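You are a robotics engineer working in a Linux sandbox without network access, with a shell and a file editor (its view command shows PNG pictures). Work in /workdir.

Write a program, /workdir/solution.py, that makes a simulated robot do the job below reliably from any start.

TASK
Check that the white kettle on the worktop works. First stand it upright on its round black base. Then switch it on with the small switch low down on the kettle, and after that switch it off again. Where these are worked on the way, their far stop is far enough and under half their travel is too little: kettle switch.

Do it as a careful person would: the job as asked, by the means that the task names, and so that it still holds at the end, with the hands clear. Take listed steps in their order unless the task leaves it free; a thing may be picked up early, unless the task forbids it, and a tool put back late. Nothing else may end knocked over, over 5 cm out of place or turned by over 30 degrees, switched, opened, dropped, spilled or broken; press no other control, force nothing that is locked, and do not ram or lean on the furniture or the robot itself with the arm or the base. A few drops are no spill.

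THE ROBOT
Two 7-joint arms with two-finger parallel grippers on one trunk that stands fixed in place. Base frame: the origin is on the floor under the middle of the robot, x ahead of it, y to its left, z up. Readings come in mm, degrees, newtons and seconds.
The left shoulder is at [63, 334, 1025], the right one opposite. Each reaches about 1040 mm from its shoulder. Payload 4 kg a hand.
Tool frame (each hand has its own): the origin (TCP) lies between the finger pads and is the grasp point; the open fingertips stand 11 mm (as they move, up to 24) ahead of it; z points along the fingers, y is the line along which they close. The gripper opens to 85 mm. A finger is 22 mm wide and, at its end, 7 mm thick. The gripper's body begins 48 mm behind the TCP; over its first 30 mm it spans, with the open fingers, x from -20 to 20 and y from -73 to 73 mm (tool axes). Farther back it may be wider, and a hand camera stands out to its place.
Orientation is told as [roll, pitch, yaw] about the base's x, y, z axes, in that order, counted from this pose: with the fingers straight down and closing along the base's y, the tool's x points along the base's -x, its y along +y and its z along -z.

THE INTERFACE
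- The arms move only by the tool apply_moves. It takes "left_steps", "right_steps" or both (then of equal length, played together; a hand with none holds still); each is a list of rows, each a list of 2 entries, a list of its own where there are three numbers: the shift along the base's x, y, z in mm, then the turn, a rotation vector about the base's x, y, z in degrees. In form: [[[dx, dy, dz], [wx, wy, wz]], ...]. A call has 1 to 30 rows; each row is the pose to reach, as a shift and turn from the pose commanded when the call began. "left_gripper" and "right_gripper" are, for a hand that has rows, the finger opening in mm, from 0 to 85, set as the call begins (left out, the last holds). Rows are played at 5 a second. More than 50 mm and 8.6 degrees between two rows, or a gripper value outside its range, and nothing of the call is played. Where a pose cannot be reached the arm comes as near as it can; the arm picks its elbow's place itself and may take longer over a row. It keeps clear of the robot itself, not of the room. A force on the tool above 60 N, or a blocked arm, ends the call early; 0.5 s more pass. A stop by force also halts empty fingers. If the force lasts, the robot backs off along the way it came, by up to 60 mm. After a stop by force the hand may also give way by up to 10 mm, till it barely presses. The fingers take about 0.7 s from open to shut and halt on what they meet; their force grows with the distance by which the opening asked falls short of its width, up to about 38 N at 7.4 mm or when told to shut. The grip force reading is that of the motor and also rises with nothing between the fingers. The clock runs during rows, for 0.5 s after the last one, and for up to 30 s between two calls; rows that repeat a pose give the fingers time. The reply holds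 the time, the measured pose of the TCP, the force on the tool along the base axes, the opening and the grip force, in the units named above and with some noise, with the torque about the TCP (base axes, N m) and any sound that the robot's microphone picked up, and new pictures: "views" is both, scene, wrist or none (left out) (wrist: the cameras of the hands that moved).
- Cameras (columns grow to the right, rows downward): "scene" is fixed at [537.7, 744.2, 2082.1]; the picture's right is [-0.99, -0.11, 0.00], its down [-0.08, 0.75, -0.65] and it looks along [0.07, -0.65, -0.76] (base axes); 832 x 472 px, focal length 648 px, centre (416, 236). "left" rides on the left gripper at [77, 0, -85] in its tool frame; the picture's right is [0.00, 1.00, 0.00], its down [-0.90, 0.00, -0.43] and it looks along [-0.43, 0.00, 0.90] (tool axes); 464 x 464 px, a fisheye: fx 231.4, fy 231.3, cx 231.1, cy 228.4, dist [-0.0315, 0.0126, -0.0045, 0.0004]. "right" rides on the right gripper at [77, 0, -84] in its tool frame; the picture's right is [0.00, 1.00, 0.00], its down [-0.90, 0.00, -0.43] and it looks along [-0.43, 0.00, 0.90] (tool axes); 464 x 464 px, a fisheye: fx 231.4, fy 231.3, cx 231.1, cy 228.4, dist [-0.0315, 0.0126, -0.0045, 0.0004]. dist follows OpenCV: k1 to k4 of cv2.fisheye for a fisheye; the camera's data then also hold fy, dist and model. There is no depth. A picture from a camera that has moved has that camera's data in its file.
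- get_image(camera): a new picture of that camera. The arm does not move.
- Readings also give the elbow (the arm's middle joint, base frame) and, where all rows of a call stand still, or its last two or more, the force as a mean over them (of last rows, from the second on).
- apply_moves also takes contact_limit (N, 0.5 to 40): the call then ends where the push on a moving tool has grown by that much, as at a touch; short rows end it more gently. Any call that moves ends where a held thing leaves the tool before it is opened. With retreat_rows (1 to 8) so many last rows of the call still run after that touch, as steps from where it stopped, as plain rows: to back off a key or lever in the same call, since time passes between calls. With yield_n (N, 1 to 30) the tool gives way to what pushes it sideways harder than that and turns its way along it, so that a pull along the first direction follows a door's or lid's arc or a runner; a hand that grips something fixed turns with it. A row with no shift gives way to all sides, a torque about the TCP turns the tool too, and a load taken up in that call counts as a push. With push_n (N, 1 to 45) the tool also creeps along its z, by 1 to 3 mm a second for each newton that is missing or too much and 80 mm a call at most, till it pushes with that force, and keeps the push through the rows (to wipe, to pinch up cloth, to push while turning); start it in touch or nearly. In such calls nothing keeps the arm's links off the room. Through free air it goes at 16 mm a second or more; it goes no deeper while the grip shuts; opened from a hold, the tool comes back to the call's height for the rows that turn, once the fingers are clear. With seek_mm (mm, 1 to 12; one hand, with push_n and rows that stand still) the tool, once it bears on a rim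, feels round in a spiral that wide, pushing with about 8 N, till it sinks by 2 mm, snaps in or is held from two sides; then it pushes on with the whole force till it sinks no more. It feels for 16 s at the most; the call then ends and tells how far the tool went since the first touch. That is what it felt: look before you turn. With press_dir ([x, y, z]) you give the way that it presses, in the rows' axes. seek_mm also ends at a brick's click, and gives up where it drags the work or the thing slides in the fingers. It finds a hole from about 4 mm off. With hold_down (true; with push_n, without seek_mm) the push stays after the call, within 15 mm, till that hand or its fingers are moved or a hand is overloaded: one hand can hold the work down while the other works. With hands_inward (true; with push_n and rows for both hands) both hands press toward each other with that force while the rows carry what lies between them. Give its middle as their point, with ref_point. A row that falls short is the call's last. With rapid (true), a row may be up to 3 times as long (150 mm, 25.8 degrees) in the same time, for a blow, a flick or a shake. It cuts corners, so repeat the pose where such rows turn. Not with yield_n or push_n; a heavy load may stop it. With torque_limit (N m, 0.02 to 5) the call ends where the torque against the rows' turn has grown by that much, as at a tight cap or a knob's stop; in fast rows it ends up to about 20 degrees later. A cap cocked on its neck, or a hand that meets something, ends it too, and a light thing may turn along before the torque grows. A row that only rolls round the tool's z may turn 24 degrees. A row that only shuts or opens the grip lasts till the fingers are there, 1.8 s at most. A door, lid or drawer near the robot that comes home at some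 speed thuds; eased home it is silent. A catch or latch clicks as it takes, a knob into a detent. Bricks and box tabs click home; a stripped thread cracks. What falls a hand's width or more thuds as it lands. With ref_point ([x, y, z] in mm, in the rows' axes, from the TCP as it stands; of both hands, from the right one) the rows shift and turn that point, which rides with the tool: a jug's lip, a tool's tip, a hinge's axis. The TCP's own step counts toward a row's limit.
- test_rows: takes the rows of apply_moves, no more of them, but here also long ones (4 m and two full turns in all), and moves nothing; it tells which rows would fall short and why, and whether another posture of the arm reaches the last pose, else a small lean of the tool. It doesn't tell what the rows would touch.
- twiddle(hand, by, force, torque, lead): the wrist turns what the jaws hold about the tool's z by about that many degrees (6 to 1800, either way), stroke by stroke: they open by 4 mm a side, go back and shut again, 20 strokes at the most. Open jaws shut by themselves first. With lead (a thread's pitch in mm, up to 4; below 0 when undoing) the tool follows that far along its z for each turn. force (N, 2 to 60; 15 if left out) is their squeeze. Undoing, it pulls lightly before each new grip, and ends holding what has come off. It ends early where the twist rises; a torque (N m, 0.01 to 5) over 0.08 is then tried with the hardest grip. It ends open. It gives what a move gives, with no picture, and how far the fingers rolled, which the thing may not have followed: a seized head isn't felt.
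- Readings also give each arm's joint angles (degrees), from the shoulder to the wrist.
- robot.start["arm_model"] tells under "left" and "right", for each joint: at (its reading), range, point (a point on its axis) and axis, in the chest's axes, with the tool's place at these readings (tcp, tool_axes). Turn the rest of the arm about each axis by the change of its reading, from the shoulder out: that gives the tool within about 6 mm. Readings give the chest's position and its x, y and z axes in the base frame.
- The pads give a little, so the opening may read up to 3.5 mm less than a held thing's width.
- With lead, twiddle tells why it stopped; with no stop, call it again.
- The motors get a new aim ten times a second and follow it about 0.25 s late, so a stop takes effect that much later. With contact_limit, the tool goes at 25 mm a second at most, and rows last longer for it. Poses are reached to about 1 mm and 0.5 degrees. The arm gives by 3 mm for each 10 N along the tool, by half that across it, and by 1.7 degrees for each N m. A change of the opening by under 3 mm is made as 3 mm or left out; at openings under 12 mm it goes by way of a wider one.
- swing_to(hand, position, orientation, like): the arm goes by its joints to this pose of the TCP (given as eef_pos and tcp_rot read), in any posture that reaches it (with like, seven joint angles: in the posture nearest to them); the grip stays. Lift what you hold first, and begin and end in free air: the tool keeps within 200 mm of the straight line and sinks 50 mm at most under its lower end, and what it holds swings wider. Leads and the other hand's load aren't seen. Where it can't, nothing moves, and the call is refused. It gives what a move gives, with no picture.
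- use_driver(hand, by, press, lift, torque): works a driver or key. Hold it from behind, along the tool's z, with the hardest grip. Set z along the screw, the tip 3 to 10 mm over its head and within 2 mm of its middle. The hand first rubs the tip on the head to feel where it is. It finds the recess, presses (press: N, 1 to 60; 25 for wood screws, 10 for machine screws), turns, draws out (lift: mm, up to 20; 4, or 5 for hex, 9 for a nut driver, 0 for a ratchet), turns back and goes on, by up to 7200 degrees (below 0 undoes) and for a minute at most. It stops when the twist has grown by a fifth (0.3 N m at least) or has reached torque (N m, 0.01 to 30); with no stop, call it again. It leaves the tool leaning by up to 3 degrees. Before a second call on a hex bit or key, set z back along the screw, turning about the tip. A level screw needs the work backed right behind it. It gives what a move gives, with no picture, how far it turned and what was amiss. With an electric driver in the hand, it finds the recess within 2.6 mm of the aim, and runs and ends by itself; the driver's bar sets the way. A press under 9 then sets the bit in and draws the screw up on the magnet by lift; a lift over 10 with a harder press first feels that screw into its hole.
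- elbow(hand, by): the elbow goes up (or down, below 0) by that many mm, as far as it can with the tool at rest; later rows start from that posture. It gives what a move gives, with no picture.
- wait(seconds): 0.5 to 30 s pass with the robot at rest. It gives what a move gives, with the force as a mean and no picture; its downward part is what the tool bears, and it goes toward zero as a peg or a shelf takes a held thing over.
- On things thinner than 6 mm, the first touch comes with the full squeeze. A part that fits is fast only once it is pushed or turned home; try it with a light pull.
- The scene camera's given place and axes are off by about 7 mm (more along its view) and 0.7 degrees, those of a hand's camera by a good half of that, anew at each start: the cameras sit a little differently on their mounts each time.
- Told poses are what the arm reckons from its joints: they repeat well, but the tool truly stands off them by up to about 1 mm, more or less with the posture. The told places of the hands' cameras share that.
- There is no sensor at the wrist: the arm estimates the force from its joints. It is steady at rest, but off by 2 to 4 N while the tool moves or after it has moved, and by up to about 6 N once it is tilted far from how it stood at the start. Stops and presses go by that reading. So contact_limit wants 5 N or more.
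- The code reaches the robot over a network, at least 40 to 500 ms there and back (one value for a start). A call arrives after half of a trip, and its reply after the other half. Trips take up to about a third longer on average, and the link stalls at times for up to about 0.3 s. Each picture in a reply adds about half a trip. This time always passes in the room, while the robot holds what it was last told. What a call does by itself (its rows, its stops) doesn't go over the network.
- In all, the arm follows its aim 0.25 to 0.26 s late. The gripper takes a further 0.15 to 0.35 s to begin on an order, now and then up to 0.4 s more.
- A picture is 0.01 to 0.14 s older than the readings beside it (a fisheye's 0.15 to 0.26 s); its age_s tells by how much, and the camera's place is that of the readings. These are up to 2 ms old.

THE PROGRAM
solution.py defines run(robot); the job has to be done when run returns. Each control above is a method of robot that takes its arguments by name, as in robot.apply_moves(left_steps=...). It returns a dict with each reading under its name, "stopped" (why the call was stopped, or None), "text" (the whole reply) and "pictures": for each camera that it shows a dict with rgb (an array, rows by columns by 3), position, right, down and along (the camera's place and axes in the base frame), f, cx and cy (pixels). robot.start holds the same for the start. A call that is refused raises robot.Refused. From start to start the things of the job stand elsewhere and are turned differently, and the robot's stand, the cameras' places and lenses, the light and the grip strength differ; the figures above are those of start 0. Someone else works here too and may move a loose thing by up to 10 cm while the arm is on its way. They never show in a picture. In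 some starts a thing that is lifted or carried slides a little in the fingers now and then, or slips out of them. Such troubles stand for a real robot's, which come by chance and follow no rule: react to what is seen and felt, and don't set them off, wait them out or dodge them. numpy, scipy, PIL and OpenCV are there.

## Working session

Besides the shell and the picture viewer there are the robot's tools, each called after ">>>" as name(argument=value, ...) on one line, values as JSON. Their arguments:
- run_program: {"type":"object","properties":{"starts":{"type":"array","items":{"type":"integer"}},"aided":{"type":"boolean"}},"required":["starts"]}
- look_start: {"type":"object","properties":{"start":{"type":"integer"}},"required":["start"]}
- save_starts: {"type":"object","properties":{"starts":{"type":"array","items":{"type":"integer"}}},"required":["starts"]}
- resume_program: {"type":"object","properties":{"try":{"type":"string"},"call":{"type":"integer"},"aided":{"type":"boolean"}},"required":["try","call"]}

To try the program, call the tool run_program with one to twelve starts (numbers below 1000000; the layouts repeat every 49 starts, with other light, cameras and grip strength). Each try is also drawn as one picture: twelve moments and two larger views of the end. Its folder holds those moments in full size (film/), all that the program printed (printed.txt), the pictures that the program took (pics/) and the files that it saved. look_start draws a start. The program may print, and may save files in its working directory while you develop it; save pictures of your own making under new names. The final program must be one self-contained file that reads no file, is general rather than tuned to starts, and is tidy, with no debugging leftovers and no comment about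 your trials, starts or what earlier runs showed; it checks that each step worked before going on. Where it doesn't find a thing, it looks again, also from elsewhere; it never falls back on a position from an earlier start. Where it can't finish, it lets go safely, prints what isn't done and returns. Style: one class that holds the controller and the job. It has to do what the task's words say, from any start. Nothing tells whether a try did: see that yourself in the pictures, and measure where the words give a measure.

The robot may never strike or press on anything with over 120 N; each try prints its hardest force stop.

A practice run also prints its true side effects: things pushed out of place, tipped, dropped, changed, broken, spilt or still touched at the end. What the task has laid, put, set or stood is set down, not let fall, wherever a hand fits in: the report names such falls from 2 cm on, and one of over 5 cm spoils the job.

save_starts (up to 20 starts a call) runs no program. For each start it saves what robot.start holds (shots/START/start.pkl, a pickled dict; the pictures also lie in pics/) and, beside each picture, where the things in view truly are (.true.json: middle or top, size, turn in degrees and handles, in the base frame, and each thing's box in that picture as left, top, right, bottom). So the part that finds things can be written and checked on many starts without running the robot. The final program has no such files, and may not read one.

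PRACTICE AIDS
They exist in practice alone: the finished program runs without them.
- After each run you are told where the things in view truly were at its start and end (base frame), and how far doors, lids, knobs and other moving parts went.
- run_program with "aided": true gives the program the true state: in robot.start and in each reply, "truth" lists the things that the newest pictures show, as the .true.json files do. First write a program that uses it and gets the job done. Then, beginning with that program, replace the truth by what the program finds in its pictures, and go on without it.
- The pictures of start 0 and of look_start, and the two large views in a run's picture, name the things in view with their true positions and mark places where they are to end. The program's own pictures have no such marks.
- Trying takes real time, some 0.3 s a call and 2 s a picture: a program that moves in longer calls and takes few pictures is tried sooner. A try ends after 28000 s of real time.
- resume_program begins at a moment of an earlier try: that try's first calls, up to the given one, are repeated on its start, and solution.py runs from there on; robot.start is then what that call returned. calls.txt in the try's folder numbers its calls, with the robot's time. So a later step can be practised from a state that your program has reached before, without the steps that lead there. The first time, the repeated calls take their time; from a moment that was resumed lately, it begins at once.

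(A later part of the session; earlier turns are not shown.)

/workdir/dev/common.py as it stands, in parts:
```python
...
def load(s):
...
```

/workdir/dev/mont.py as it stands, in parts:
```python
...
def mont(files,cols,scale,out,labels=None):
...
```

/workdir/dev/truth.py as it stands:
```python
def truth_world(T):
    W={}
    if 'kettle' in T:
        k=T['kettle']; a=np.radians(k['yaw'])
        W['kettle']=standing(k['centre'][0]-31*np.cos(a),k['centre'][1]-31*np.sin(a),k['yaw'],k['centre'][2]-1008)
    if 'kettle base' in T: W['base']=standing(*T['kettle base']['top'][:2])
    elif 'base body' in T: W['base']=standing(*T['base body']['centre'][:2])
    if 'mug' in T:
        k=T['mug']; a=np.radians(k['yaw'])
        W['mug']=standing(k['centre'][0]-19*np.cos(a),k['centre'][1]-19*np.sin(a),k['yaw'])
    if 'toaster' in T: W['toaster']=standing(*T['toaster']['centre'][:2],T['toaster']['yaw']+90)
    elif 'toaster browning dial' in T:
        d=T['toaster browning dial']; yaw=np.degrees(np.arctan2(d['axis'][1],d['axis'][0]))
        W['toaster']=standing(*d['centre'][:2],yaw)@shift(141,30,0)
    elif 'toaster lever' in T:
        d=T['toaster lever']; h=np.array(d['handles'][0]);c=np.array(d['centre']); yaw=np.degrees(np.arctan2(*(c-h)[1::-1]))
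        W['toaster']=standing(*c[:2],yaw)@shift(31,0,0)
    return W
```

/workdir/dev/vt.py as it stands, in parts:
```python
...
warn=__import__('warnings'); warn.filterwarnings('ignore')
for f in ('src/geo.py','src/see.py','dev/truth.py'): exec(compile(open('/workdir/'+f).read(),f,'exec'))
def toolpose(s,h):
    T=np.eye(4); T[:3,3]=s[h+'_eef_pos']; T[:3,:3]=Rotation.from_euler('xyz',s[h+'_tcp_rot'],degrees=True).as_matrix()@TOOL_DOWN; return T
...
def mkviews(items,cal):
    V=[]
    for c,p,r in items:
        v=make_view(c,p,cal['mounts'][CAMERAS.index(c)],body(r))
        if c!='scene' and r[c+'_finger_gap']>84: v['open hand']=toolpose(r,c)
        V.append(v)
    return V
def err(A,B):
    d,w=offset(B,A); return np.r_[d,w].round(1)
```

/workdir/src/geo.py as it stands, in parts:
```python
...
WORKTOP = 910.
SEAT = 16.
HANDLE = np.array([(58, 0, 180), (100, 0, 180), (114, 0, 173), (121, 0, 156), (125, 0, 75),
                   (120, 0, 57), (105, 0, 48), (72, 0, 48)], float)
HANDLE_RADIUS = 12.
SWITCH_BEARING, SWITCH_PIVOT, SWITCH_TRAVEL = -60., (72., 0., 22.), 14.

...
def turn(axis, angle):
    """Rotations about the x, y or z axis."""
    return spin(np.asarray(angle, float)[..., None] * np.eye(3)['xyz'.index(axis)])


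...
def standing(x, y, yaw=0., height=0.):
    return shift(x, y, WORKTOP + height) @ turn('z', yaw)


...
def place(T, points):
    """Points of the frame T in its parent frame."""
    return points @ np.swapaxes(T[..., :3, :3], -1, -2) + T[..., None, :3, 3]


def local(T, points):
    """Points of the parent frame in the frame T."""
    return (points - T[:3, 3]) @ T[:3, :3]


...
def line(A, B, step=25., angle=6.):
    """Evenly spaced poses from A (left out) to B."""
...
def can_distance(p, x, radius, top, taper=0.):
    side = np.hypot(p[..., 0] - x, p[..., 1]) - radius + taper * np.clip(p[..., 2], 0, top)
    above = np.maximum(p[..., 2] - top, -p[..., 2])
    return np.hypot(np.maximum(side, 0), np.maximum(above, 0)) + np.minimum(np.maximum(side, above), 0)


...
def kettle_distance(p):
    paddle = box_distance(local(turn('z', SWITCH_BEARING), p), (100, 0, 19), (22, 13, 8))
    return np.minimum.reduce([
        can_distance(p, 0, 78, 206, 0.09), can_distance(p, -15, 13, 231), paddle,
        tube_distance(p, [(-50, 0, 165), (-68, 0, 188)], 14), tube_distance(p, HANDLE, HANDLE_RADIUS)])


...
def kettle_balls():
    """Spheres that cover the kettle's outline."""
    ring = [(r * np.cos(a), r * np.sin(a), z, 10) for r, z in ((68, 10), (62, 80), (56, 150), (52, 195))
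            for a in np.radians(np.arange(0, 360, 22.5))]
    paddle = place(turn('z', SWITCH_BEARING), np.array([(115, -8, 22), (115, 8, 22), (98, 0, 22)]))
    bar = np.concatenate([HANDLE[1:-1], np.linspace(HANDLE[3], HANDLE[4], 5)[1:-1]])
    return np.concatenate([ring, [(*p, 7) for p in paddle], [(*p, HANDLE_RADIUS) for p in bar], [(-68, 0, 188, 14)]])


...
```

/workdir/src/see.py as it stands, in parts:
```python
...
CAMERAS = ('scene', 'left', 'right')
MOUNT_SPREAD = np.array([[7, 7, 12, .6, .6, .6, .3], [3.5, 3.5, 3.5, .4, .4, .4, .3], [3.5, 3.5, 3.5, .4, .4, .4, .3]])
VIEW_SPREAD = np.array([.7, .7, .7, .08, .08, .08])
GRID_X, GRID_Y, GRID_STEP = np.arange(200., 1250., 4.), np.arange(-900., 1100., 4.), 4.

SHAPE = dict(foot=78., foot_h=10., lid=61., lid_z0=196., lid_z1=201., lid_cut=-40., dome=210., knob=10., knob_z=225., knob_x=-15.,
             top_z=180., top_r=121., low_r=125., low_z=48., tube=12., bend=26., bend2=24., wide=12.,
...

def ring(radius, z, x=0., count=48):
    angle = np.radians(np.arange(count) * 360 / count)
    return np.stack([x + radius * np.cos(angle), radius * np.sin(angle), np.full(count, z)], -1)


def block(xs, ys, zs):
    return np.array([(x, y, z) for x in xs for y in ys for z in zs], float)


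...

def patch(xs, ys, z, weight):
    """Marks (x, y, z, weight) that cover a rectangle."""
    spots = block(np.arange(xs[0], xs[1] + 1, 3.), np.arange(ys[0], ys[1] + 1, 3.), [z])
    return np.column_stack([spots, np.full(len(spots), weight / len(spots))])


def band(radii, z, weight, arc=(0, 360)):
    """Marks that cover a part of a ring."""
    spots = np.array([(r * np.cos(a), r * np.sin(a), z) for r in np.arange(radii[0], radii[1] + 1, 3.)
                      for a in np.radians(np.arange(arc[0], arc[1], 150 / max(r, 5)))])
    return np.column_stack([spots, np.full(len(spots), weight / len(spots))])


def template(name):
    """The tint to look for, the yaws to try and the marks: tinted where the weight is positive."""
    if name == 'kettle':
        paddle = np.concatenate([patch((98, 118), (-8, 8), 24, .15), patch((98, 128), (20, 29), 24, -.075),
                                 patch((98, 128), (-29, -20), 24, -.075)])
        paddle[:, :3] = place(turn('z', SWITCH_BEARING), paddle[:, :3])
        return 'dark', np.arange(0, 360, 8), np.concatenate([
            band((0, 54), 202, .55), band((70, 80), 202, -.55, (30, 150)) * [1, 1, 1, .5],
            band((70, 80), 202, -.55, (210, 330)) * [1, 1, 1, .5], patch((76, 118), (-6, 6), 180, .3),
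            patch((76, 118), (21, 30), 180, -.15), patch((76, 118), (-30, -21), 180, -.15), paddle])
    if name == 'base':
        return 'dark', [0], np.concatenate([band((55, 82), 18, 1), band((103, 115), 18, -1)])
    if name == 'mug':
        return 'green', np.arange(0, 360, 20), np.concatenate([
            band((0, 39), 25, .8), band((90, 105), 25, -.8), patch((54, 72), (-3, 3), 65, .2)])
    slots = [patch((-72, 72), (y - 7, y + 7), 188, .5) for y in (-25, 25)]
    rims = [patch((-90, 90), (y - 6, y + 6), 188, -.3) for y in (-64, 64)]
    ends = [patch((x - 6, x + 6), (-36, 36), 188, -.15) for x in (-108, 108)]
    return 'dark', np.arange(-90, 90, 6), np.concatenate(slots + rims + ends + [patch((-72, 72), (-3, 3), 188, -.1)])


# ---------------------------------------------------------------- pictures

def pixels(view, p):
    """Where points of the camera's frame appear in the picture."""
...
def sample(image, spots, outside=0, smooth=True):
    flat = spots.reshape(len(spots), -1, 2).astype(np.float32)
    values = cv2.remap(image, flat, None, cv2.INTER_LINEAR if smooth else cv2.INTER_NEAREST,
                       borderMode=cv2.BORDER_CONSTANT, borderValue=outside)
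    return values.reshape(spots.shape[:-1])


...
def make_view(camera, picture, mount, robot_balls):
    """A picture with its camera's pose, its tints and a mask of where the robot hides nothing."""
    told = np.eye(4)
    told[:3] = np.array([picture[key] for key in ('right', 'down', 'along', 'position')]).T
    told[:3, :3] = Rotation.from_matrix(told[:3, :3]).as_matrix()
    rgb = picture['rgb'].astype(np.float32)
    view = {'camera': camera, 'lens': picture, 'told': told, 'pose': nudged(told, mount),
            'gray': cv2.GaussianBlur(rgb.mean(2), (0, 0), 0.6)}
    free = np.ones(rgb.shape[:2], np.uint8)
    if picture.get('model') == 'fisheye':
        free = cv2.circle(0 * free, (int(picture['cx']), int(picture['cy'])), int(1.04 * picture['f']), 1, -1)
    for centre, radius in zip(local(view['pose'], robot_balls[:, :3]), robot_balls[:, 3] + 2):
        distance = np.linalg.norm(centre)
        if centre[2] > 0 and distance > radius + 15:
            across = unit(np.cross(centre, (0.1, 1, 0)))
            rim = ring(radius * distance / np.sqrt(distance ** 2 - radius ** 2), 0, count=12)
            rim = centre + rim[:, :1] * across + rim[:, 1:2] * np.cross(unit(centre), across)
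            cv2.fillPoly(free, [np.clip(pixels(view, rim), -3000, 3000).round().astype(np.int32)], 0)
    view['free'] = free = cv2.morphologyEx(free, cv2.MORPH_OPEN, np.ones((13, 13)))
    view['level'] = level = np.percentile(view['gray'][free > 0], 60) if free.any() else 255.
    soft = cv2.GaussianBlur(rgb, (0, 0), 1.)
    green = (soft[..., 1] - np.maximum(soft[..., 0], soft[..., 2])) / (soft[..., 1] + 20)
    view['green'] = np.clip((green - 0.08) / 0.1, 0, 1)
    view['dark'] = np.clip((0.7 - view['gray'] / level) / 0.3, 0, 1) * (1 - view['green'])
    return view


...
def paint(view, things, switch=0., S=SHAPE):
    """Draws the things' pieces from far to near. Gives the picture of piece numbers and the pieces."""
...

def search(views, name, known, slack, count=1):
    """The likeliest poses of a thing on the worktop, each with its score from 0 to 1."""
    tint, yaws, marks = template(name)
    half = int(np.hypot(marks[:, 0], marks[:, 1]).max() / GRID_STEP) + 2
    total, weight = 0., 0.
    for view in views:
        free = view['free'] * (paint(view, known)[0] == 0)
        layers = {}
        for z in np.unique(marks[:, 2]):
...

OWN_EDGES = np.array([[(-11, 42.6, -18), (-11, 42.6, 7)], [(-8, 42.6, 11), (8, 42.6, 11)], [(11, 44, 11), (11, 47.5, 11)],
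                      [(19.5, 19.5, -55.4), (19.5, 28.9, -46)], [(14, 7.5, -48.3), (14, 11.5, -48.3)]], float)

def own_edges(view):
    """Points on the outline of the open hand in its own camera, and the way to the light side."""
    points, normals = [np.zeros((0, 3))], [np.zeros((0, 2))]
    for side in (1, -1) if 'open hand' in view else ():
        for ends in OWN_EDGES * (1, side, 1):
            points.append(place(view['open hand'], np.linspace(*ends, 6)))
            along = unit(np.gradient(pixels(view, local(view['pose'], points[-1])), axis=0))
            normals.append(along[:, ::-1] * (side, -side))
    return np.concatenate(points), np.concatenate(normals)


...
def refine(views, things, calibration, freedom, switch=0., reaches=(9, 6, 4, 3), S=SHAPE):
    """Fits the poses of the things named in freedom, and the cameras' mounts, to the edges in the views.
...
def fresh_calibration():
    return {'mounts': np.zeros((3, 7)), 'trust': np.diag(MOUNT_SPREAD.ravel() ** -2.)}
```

View /workdir/out/a.png

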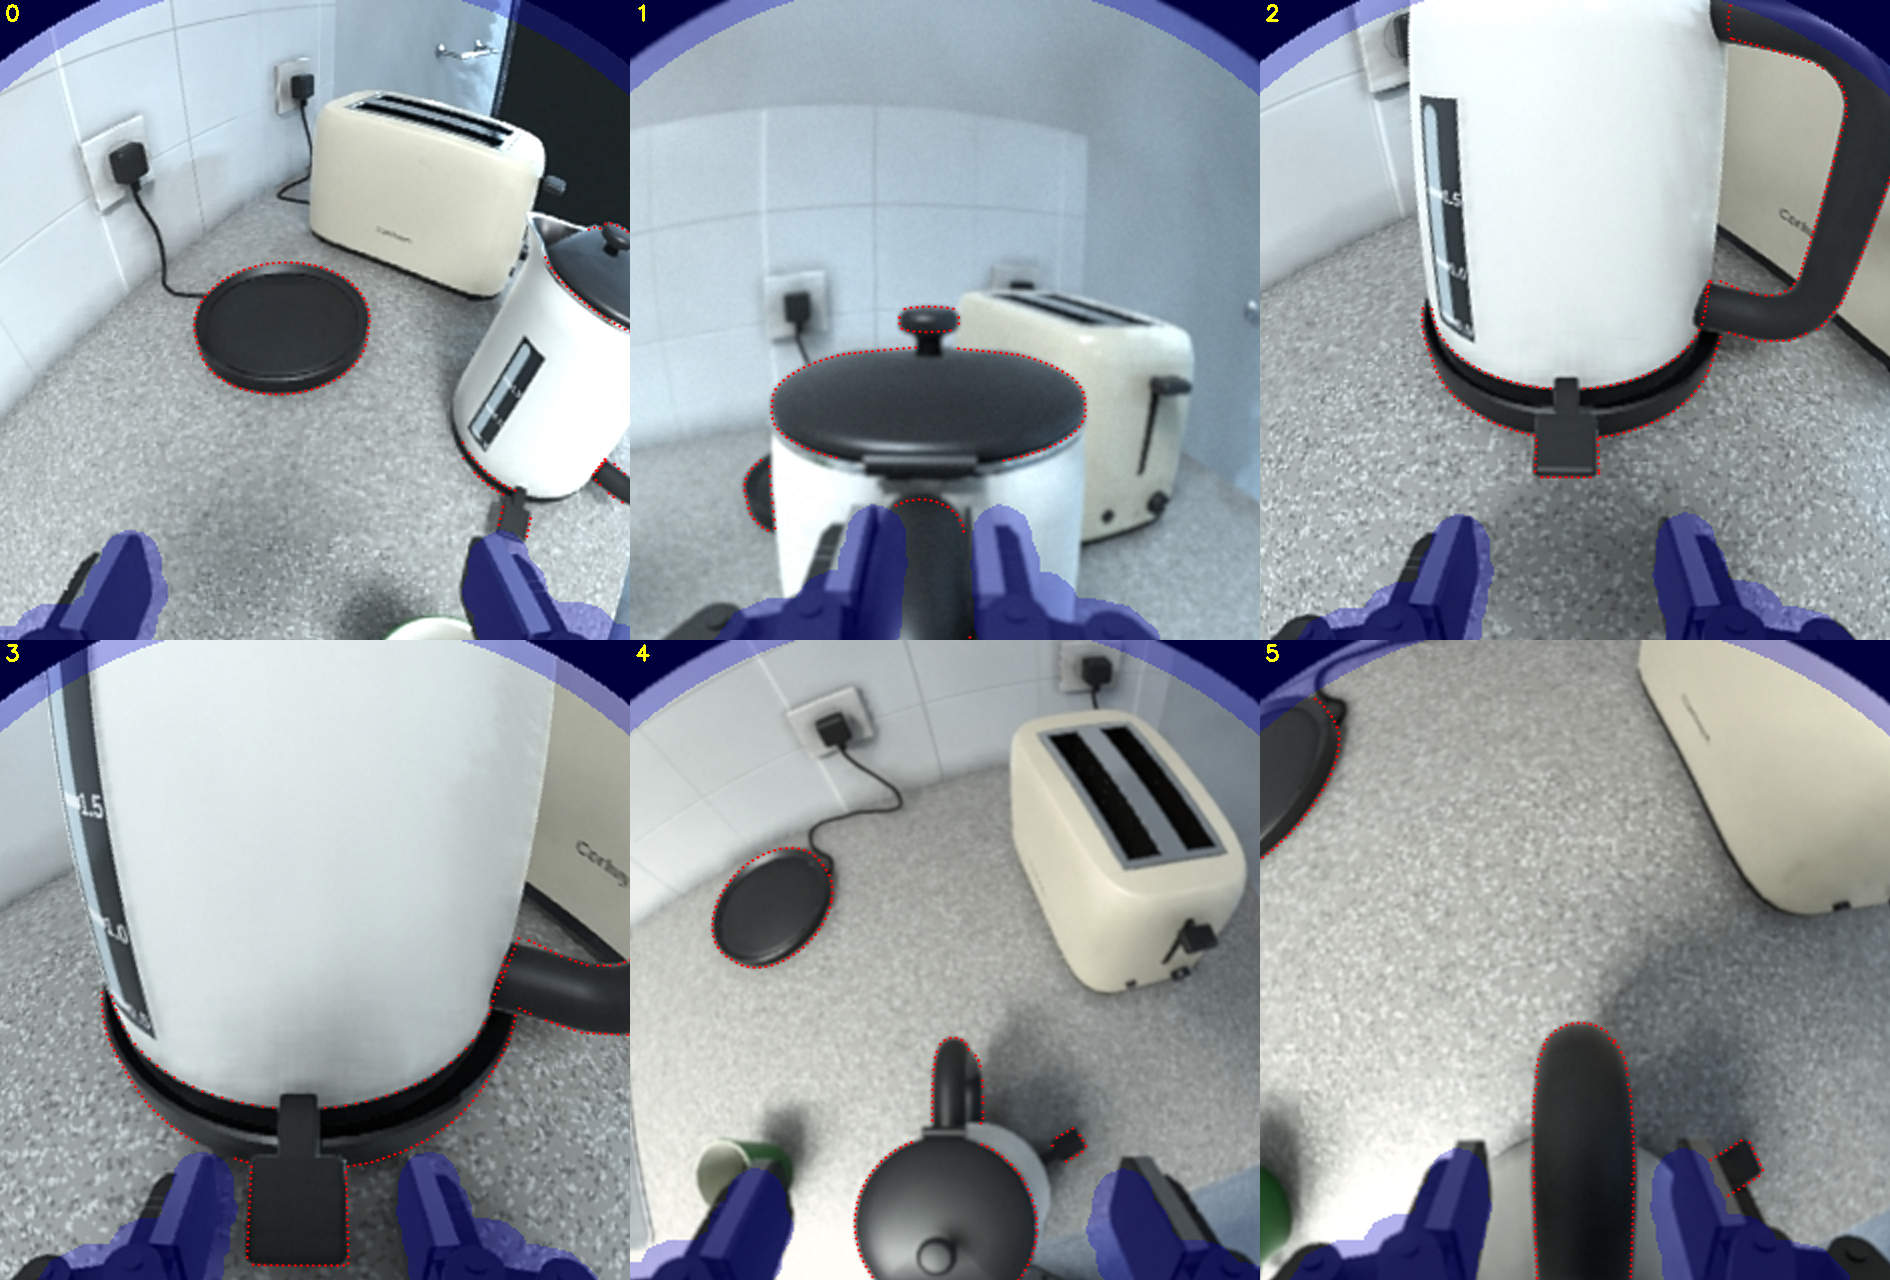

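```bash
cd /workdir; python3 - <<'E'
import re
s=open('src/see.py').read()
i=s.index('SHAPE = dict('); j=s.index('def ring')
s=s[:i]+"""SHAPE = {'foot': 77.6, 'foot_h': 16.0, 'lid': 59.0, 'lid_z0': 195.1, 'lid_z1': 200.0, 'lid_cut': -41.8, 'dome': 205.6, 'knob': 11.5, 'knob_z': 221.4, 'knob_x': -12.8, 'top_z': 178.7, 'top_r': 121.9, 'low_r': 126.5, 'low_z': 40.4, 'tube': 11.0, 'bend': 25.7, 'bend2': 33.0, 'wide': 11.4, 'p0': 97.0, 'p1': 125.9, 'pw': 12.6, 'pz0': 19.7, 'pz1': 22.9, 'base': 90.1, 'base_top': 90.2, 'base_h': 21.6, 'body': 78.8}


"""+s[j:]
i=s.index('OWN_EDGES = '); j=s.index('def own_edges')
s=s[:i]+"""OWN_EDGES = np.array([[(-11, 42.5, -18), (-11, 42.6, 7)], [(-8, 42.5, 11), (8, 42.6, 11)],
                      [(19.5, 23.6, -55.4), (19.5, 32, -46)], [(14, 7.5, -50.5), (14, 11.5, -50.5)]], float)


"""+s[j:]
s=s.replace("MOUNT_SPREAD = np.array([[7, 7, 12, .6, .6, .6, .3], [3.5, 3.5, 3.5, .4, .4, .4, .3], [3.5, 3.5, 3.5, .4, .4, .4, .3]])",
"MOUNT_SPREAD = np.array([[5, 5, 10, .45, .45, .45, .15]] + [[3, 3, 5, .3, .3, .3, .15]] * 2)")
s=s.replace("GRID_X, GRID_Y, GRID_STEP = np.arange(200., 1250., 4.), np.arange(-900., 1100., 4.), 4.","GRID_STEP = 5.\nWORK_AREA = ((120., 1250.), (-900., 1100.))")
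i=s.index('def search('); j=s.index('OWN_EDGES = ')
s=s[:i]+'''def search(views, name, known, slack, area=WORK_AREA, count=1):
    """The likeliest poses of a thing on the worktop, each with its score from 0 to 1."""
    tint, yaws, marks = template(name)
    half = int(np.hypot(marks[:, 0], marks[:, 1]).max() / GRID_STEP) + 2
    xs, ys = (np.arange(low, high, GRID_STEP) for low, high in area)

    def correlate(image, marks, yaw):
        kernel = np.zeros((2 * half + 1,) * 2, np.float32)
        cells = (place(turn('z', yaw), marks[:, :3])[:, :2] / GRID_STEP).round().astype(int) + half
        np.add.at(kernel, tuple(cells.T), marks[:, 3])
        return cv2.filter2D(image.astype(np.float32), -1, kernel, borderType=cv2.BORDER_CONSTANT)

    total, weight = 0., 0.
    for view in views:
        free = view['free'] * (paint(view, known)[0] == 0)
        scores = np.zeros((len(yaws), len(xs), len(ys)), np.float32)
        for z in np.unique(marks[:, 2]):
            plane = np.stack(np.broadcast_arrays(xs[:, None], ys, WORKTOP + z), -1)
            spots = pixels(view, local(view['pose'], plane))
            seen, layer = sample(free, spots, 0, False), marks[marks[:, 2] == z]
            values = seen * sample(view[tint], spots)
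            values[seen == 0] = cv2.dilate(values, np.ones((5, 5)))[seen == 0] * 0.5
            weight = weight + correlate(seen, layer[layer[:, 3] > 0], 0)
            scores += [correlate(values, layer, yaw) for yaw in yaws]
        near = np.ones((2 * round(slack[view['camera']] / GRID_STEP) + 1,) * 2)
        total = total + np.array([0.8 * cv2.dilate(score, near) + 0.2 * score for score in scores])
    total = total / (weight + 0.7)
    found = []
    for _ in range(count):
        k, i, j = np.unravel_index(total.argmax(), total.shape)
        found.append((standing(xs[i], ys[j], yaws[k]), float(total[k, i, j])))
        total[:, max(i - 10, 0):i + 11, max(j - 10, 0):j + 11] = -1
    return found


'''+s[j:]
s=s.replace("patch((98, 118), (-8, 8), 24, .15), patch((98, 128), (20, 29), 24, -.075)","patch((101, 122), (-8, 8), 24, .15), patch((98, 128), (20, 29), 24, -.075)")
s=s.replace("""            band((0, 54), 202, .55), band((70, 80), 202, -.55, (30, 150)) * [1, 1, 1, .5],
            band((70, 80), 202, -.55, (210, 330)) * [1, 1, 1, .5],""","""            band((0, 52), 200, .55), band((68, 78), 200, -.275, (30, 150)),
            band((68, 78), 200, -.275, (210, 330)),""")
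open('src/see.py','w').write(s)
s=open('src/geo.py').read()
i=s.index('HANDLE = '); j=s.index('SWITCH_BEARING')
s=s[:i]+"""HANDLE = np.array([(58, 0, 179), (96, 0, 179), (114, 0, 171), (122, 0, 153), (126.5, 0, 73),
                   (117, 0, 50), (94, 0, 40), (72, 0, 40)], float)
HANDLE_RADIUS = 11.5
"""+s[j:]
s=s.replace("(100, 0, 19), (22, 13, 8)","(102, 0, 18), (24, 13, 7)").replace("[(115, -8, 22), (115, 8, 22), (98, 0, 22)]","[(120, -7, 22), (120, 7, 22), (102, 0, 22)]").replace("can_distance(p, -15, 13, 231)","can_distance(p, -13, 12, 226)").replace("can_distance(p, 0, 78, 206, 0.09)","can_distance(p, 0, 79, 203, 0.092)")
open('src/geo.py','w').write(s)
E
cat > /tmp/v.py <<'E'
exec(open('dev/vt.py').read())
np.set_printoptions(suppress=True,linewidth=200)
S=pickle.load(open(f'runs/007_start36/shots.pkl','rb'))
print([local(toolpose(r,c),np.array(p['position'])).round(1) for c,p,T,r in S[:15]])
ims=[]
for s in (30,2,37,21,14,43,7,5,25,27,19,41):
    S=pickle.load(open(f'runs/010_start{s}/shots.pkl','rb')); cal=fresh_calibration()
    t=time.time(); V=mkviews([(c,p,r) for c,p,T,r in S],cal); W=truth_world(S[-1][2]); t1=time.time()
    th={}; out=[]
    for n in ('kettle','base','toaster','mug'):
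        f=search(V[3:],n,th,{'scene':15,'left':5,'right':5},count=2); th[n]=f[0][0]
        out.append(f"{n} {f[0][1]:.2f}/{f[1][1]:.2f} {err(th[n],W[n])[[0,1,5]].round() if n in W else th[n][:2,3]}")
    t2=time.time()
    th,cal,q=refine(V,th,cal,{'kettle':(.5,.2),'base':(1,.7)})
    print(s,*out); print('    ',err(th['kettle'],W['kettle']),err(th['base'],W['base'])[:3],[(round(float(a),2),int(b)) for k,(a,b) in q.items()],round(t2-t1,1))
    if s in (30,7): ims+=[cv2.cvtColor(((v['dark']*200+55)*v['free']).astype(np.uint8),cv2.COLOR_GRAY2BGR)[:464,:640] for v in V[3:]]
mont(ims,3,.8,'out/a.png')
E
python3 /tmp/v.py
```

```text
[array([ 76.6,  -0.7, -83.2]), array([ 76.7,  -1. , -83.6]), array([ 76.6,   1.1, -83.9]), array([ 76.6,  -0.9, -83.4]), array([ 76.2,   0.8, -84.3]), array([ 76.6,  -0.9, -83.4]), array([ 76.6,  -0.9, -83.6]), array([ 76.6,  -0.9, -83.4]), array([ 76.6,  -0.9, -83.4]), array([ 76.7,  -0.9, -83.5]), array([ 76.6,  -0.9, -83.4]), array([ 76.6,  -0.9, -83.4]), array([ 76.5,   0.7, -84. ]), array([ 77. ,  -0.2, -83. ]), array([ 76.5,  -0.9, -83.2])]
30 kettle 0.43/0.43 [-125. -864. -116.] base 0.61/0.34 [-13. -11.   0.] toaster 0.57/0.54 [ 900. -220.] mug 0.55/0.31 [-1. -3. -3.]
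     [-129.2 -870.6    0.    -0.     0.  -114.3] [ 1.1 -0.6 -0.3] [(0.07, 56), (0.8, 330)] 2.9
2 kettle 0.60/0.39 [ 5. -2.  4.] base 0.69/0.42 [-3. -7.  0.] toaster 0.79/0.48 [11.  4.  1.] mug 0.64/0.47 [14. 17. 95.]
     [-0.   0.  -0.1 -0.1 -0.1 -0.5] [ 0.3 -0.2 -0.5] [(0.96, 418), (0.85, 309)] 2.9
37 kettle 0.60/0.59 [-392. -531.  106.] base 0.47/0.33 [-3.  7.  0.] toaster 0.81/0.57 [ 910. -205.] mug 0.57/0.32 [-12.  -1. 113.]
     [-383.2 -536.8    0.     0.    -0.   112. ] [ 0.5 -0.1 -0.2] [(0.08, 350), (0.68, 335)] 2.9
21 kettle 0.50/0.40 [ 6.  0. -2.] base 0.74/0.36 [-3. -1.  0.] toaster 0.79/0.50 [ 7. -3. -2.] mug 0.53/0.29 [1. 6. 4.]
     [-0.9  0.6 -0.1 -0.1  0.  -0.2] [-0.2 -0.7 -0.2] [(0.9, 387), (0.87, 355)] 3.0
14 kettle 0.48/0.48 [ 8.  2. -3.] base 0.63/0.36 [ 7. -9.  0.] toaster 0.79/0.47 [ 8. 10.  2.] mug 0.54/0.28 [  2.  -7. 134.]
     [ 0.5 -0.2  0.1 -0.1  0.1  0.1] [ 0.3 -0.2  0.1] [(0.91, 393), (0.87, 294)] 2.9
43 kettle 0.47/0.44 [ -4. -16.   3.] base 0.59/0.36 [  2. -12.   0.] toaster 0.68/0.41 [  4. -13.  -1.] mug 0.54/0.38 [755. 685.]
     [ 0.1 -2.4  0.4 -0.5 -0.2 -1.5] [2.1 0.9 1. ] [(0.85, 469), (0.5, 355)] 2.9
7 kettle 0.43/0.41 [-195. -294. -109.] base 0.67/0.34 [ 1. -1.  0.] toaster 0.76/0.48 [-2.  2.  2.] mug 0.61/0.33 [ -8.  10. 122.]
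     [-208.3 -288.8    0.    -0.     0.  -112.1] [ 0.3 -1.6 -0.5] [(0.04, 385), (0.9, 357)] 2.9
5 kettle 0.61/0.47 [-6. -0. -0.] base 0.70/0.35 [-6. -6.  0.] toaster 0.63/0.51 [-7.  8.  1.] mug 0.53/0.36 [-1.  3. -4.]
     [-0.3  1.  -0.4  0.  -0.   0.3] [-0.   1.5  1.7] [(0.94, 337), (0.9, 301)] 2.9
25 kettle 0.50/0.42 [-0.  9. -2.] base 0.69/0.33 [-6. -2.  0.] toaster 0.79/0.48 [ 2. 10. -1.] mug 0.62/0.43 [-6.  8. 99.]
     [-0.3 -0.1 -0.1 -0.  -0.1  0.4] [-0.   0.  -0.1] [(0.95, 383), (0.9, 239)] 2.9
27 kettle 0.57/0.43 [-3.  7. -2.] base 0.69/0.39 [-3. -3.  0.] toaster 0.78/0.48 [ 3.  6. -1.] mug 0.60/0.44 [ -5.  21. 105.]
     [ 0.4  0.6  0.  -0.  -0.   0.2] [0.4 1.1 0.1] [(0.94, 503), (0.89, 333)] 2.9
19 kettle 0.61/0.57 [-580. -834.   96.] base 0.51/0.35 [-9.  6.  0.] toaster 0.78/0.54 [ 1.  3. -1.] mug 0.42/0.31 [ 2. 19. 13.]
     [-570.1 -830.    -0.    -0.     0.    96. ] [ 2.2  0.1 -0.4] [(0.17, 50), (0.64, 359)] 2.9
41 kettle 0.51/0.47 [-260. -566.  124.] base 0.68/0.34 [ 1. -9.  0.] toaster 0.79/0.47 [10. -4. -2.] mug 0.60/0.41 [ -6.  14. 118.]
     [-258.8 -548.5    0.    -0.     0.   132.5] [ 0.9  2.8 -0.4] [(0.19, 112), (0.92, 314)] 2.9
```

View /workdir/out/a.png

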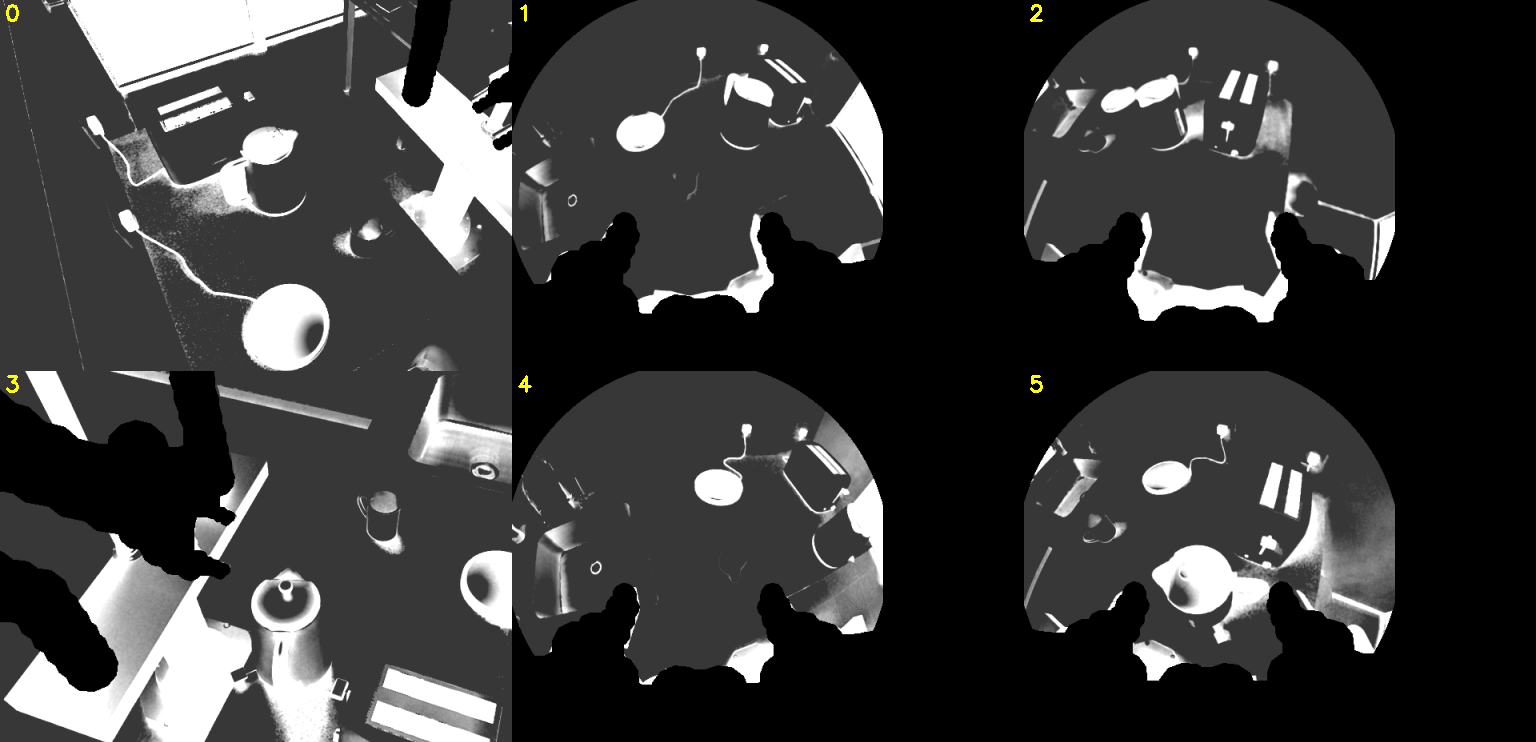

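```bash
cd /workdir; python3 - <<'E'
s=open('src/see.py').read()
i=s.index('def patch('); j=s.index('# ---------------------------------------------------------------- pictures')
s=s[:i]+'''def marks(points, weight, kind):
    """Marks (x, y, z, weight, kind). The kind is a tint, or the bearing from an edge's dark side to its light side."""
    kinds = np.broadcast_to(kind, len(points))
    return [(*point, weight / len(points), kind) for point, kind in zip(points, kinds)]


def rim_marks(radius, z, weight):
    return marks(ring(radius, z, count=24), weight, np.arange(24) * 15.)


def bar_marks(xs, y, half_width, z, weight, bearing=0.):
    """Both long edges of a dark bar."""
    sides = [(side, block(np.linspace(*xs, 5), [y + side * half_width], [z])) for side in (1, -1)]
    return [mark for side, points in sides for mark in marks(place(turn('z', bearing), points), weight / 2, bearing + 90. * side)]


def template(name):
    """The yaws to try, the marks that do not turn with the thing and those that do."""
    if name == 'kettle':
        return (np.arange(0, 360, 7.5), rim_marks(59, 198, .5) + marks(ring(45, 200, count=8), .1, 'dark'),
                bar_marks((76, 116), 0, 11, 178, .3) + bar_marks((102, 122), 0, 13, 22, .1, SWITCH_BEARING))
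    if name == 'base':
        return [0], (rim_marks(92, 11, .5) + marks(ring(72, 16, count=16), .5, 'dark')
                     + marks(ring(112, 11, count=16), -.4, 'dark')), []
    if name == 'mug':
        walls = [mark for z in (10, 35, 60) for mark in marks(ring(30, z, count=8), .33, 'green')]
        return (np.arange(0, 360, 15), walls + marks(ring(58, 35, count=12), -.5, 'green'),
                marks(block((58, 64, 70), [0], [60]), .2, 'green') + marks(block((58, 70), (-16, 16), [60]), -.2, 'green'))
    slots = [mark for y in (-SLOT_Y, SLOT_Y) for mark in bar_marks((-65, 65), y, SLOT_W, 190, .3)]
    ends = [mark for side in (1, -1) for mark in marks(block([SLOT_L * side], (-33, -20, 20, 33), [190]), .1, 90. - 90 * side)]
    return np.arange(-90, 90, 5), [], (slots + ends + marks(block((-60, 0, 60), (-SLOT_Y, SLOT_Y), [190]), .2, 'dark')
                                      + marks(block((-60, 0, 60), (-70, 70), [190]), -.2, 'dark'))


SLOT_Y, SLOT_W, SLOT_L = 26, 15, 80


'''+s[j:]
i=s.index('def search('); j=s.index('OWN_EDGES = ')
s=s[:i]+'''def plane_maps(view, free, xs, ys, z):
    """What a view shows on a level plane: its tints, its edges by bearing, and where it sees at all."""
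    spots = pixels(view, local(view['pose'], np.stack(np.broadcast_arrays(xs[:, None], ys, WORKTOP + z), -1)))
    seen = sample(free, spots, 0, False).astype(np.float32)
    along_x, along_y = np.gradient(cv2.GaussianBlur(np.log(sample(view['gray'], spots) + 0.05 * view['level']), (0, 0), 0.7))
    steep = np.hypot(along_x, along_y) + 1e-6
    return {'seen': seen, 'dark': seen * sample(view['dark'], spots), 'green': seen * sample(view['green'], spots),
            'edge': seen * np.clip((steep - 0.03) / 0.1, 0, 1), 'x': along_x / steep, 'y': along_y / steep}


def search(views, name, known, slack, area=WORK_AREA, count=1):
    """The likeliest poses of a thing on the worktop, each with its score from 0 to 1."""
    yaws, fixed, turning = template(name)
    xs, ys = (np.arange(low, high, GRID_STEP) for low, high in area)
    border = 30

    def response(planes, chosen, yaw, seen=False):
        score = np.zeros((len(xs) - 2 * border, len(ys) - 2 * border), np.float32)
        cos, sin = np.cos(np.radians(yaw)), np.sin(np.radians(yaw))
        for x, y, z, weight, kind in chosen:
            maps = planes[z]
            kind = 'seen' if seen else kind if isinstance(kind, str) else round((kind + yaw) / 15) % 24
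            if kind not in maps:
                facing = maps['x'] * np.float32(np.cos(kind * np.pi / 12)) + maps['y'] * np.float32(np.sin(kind * np.pi / 12))
                maps[kind] = maps['edge'] * np.clip(facing * 4 - 3, 0, 1)
            i, j = border + round((x * cos - y * sin) / GRID_STEP), border + round((x * sin + y * cos) / GRID_STEP)
            score += float(max(weight, 0) if seen else weight) * maps[kind][i:i + score.shape[0], j:j + score.shape[1]]
        return score

    total, coverage = 0., 0.
    for view in views:
        free = view['free'] * (paint(view, known)[0] == 0)
        planes = {z: plane_maps(view, free, xs, ys, z) for z in {mark[2] for mark in fixed + turning}}
        still = response(planes, fixed, 0)
        near = np.ones((2 * round(slack[view['camera']] / GRID_STEP) + 1,) * 2)
        scores = (still + response(planes, turning, yaw) for yaw in yaws)
        total = total + np.array([0.8 * cv2.dilate(score, near) + 0.2 * score for score in scores])
        coverage = coverage + response(planes, fixed + turning, 0, seen=True)
    total = total / (coverage + 0.7)
    found = []
    for _ in range(count):
        k, i, j = np.unravel_index(total.argmax(), total.shape)
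        found.append((standing(xs[i + border], ys[j + border], yaws[k]), float(total[k, i, j])))
        total[:, max(i - 10, 0):i + 11, max(j - 10, 0):j + 11] = -1
    return found


'''+s[j:]
s=s.replace("WORK_AREA = ((120., 1250.), (-900., 1100.))","WORK_AREA = ((50., 1300.), (-950., 1150.))")
s=s.replace("robot_balls[:, 3] + 2)","robot_balls[:, 3] + 3)")
s=s.replace("int(1.04 * picture['f']), 1, -1)\n","int(1.04 * picture['f']), 1, -1)\n        free[int(picture['cy'] + 0.54 * picture['fy']):] = 0\n")
open('src/see.py','w').write(s)
E
cat > /tmp/v.py <<'E'
exec(open('dev/vt.py').read())
np.set_printoptions(suppress=True,linewidth=200)
ims=[]
for s in (30,2,37,21,14,43,7,5,25,27,19,41):
    S=pickle.load(open(f'runs/010_start{s}/shots.pkl','rb')); cal=fresh_calibration()
    t=time.time(); V=mkviews([(c,p,r) for c,p,T,r in S],cal); W=truth_world(S[-1][2]); t1=time.time()
    th={}; out=[]
    for n in ('kettle','base','toaster','mug'):
        f=search(V[3:],n,th,{'scene':15,'left':5,'right':5},count=2); th[n]=f[0][0]
        out.append(f"{n} {f[0][1]:.2f}/{f[1][1]:.2f} {err(th[n],W[n])[[0,1,5]].round() if n in W else th[n][:2,3]}")
    t2=time.time()
    th,cal,q=refine(V,th,cal,{'kettle':(.5,.2),'base':(1,.7)})
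    print(s,*out,[(round(float(a),2),int(b)) for k,(a,b) in q.items()],round(t2-t1,1))
    if s in (21,43,7,27) and 'toaster' in W:
      for v in (V[3],V[4 if s==43 else 5]):
        U,Vv=np.meshgrid(np.arange(-160,160,.8),np.arange(-110,110,.8)); uv=pixels(v,local(v['pose'],place(W['toaster'],np.stack([U,Vv,0*U+190],-1))))
        im=sample(v['gray'],uv).astype(np.uint8); im=cv2.cvtColor(im,cv2.COLOR_GRAY2BGR)
        for y in (-41,-11,11,41): cv2.line(im,(100,int((y+110)/.8)),(300,int((y+110)/.8)),(0,0,255))
        ims.append(im)
mont(ims,4,1,'out/a.png')
E
python3 /tmp/v.py
```

```text
30 kettle 0.36/0.34 [  55. -239.   -4.] base 0.61/0.27 [-13. -16.   0.] toaster 0.39/0.34 [ 905. -235.] mug 0.49/0.25 [-1.  2.  2.] [(0.24, 210), (0.82, 324)] 0.7
2 kettle 0.56/0.45 [5. 2. 1.] base 0.68/0.39 [2. 3. 0.] toaster 0.72/0.43 [ 6.  4. -0.] mug 0.53/0.28 [  4.  -3. -30.] [(0.96, 419), (0.87, 301)] 0.7
37 kettle 0.55/0.47 [-7. -1.  4.] base 0.67/0.22 [ 2. -3.  0.] toaster 0.74/0.43 [ 900. -205.] mug 0.51/0.27 [-2. -6. -2.] [(0.85, 344), (0.91, 225)] 0.6
21 kettle 0.48/0.39 [ 1.  0. -2.] base 0.73/0.27 [ 2. -1.  0.] toaster 0.74/0.44 [ 2.  2. -1.] mug 0.50/0.23 [ 1. -4. -6.] [(0.9, 383), (0.87, 331)] 0.6
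14 kettle 0.43/0.38 [4. 2. 2.] base 0.63/0.30 [ 2. -4.  0.] toaster 0.76/0.39 [ 3.  5. -1.] mug 0.46/0.29 [  7.  -2. -11.] [(0.9, 369), (0.88, 290)] 0.6
43 kettle 0.46/0.35 [ -4. -11.   1.] base 0.55/0.30 [ 2. -7.  0.] toaster 0.59/0.36 [-1. -8.  1.] mug 0.43/0.30 [745. 675.] [(0.86, 449), (0.49, 339)] 0.6
7 kettle 0.48/0.43 [ 0.  6. -0.] base 0.67/0.28 [ 6. -1.  0.] toaster 0.67/0.45 [-7.  7.  2.] mug 0.55/0.27 [-3.  5.  7.] [(0.81, 513), (0.9, 344)] 0.6
5 kettle 0.48/0.39 [-1. -6. -2.] base 0.67/0.23 [-6. -6.  0.] toaster 0.58/0.46 [-2.  3.  0.] mug 0.46/0.27 [-6.  3.  1.] [(0.95, 318), (0.89, 281)] 0.6
25 kettle 0.47/0.44 [-350. -456.   88.] base 0.67/0.27 [-1.  3.  0.] toaster 0.69/0.42 [-3. 10. -1.] mug 0.50/0.28 [-6.  8.  4.] [(0.14, 144), (0.87, 229)] 0.6
27 kettle 0.53/0.41 [2. 2. 0.] base 0.68/0.30 [-3.  7.  0.] toaster 0.72/0.42 [3. 6. 0.] mug 0.53/0.37 [ -0.   1. -35.] [(0.95, 479), (0.89, 310)] 0.6
19 kettle 0.56/0.40 [-0.  1. -2.] base 0.68/0.29 [1. 6. 0.] toaster 0.72/0.42 [1. 3. 3.] mug 0.42/0.23 [-4. -1. -2.] [(0.93, 357), (0.81, 249)] 0.6
41 kettle 0.48/0.37 [-0. -6.  4.] base 0.69/0.27 [1. 1. 0.] toaster 0.75/0.47 [-0.  1.  3.] mug 0.53/0.35 [ -1.  -6. 108.] [(0.95, 399), (0.94, 293)] 0.6
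```

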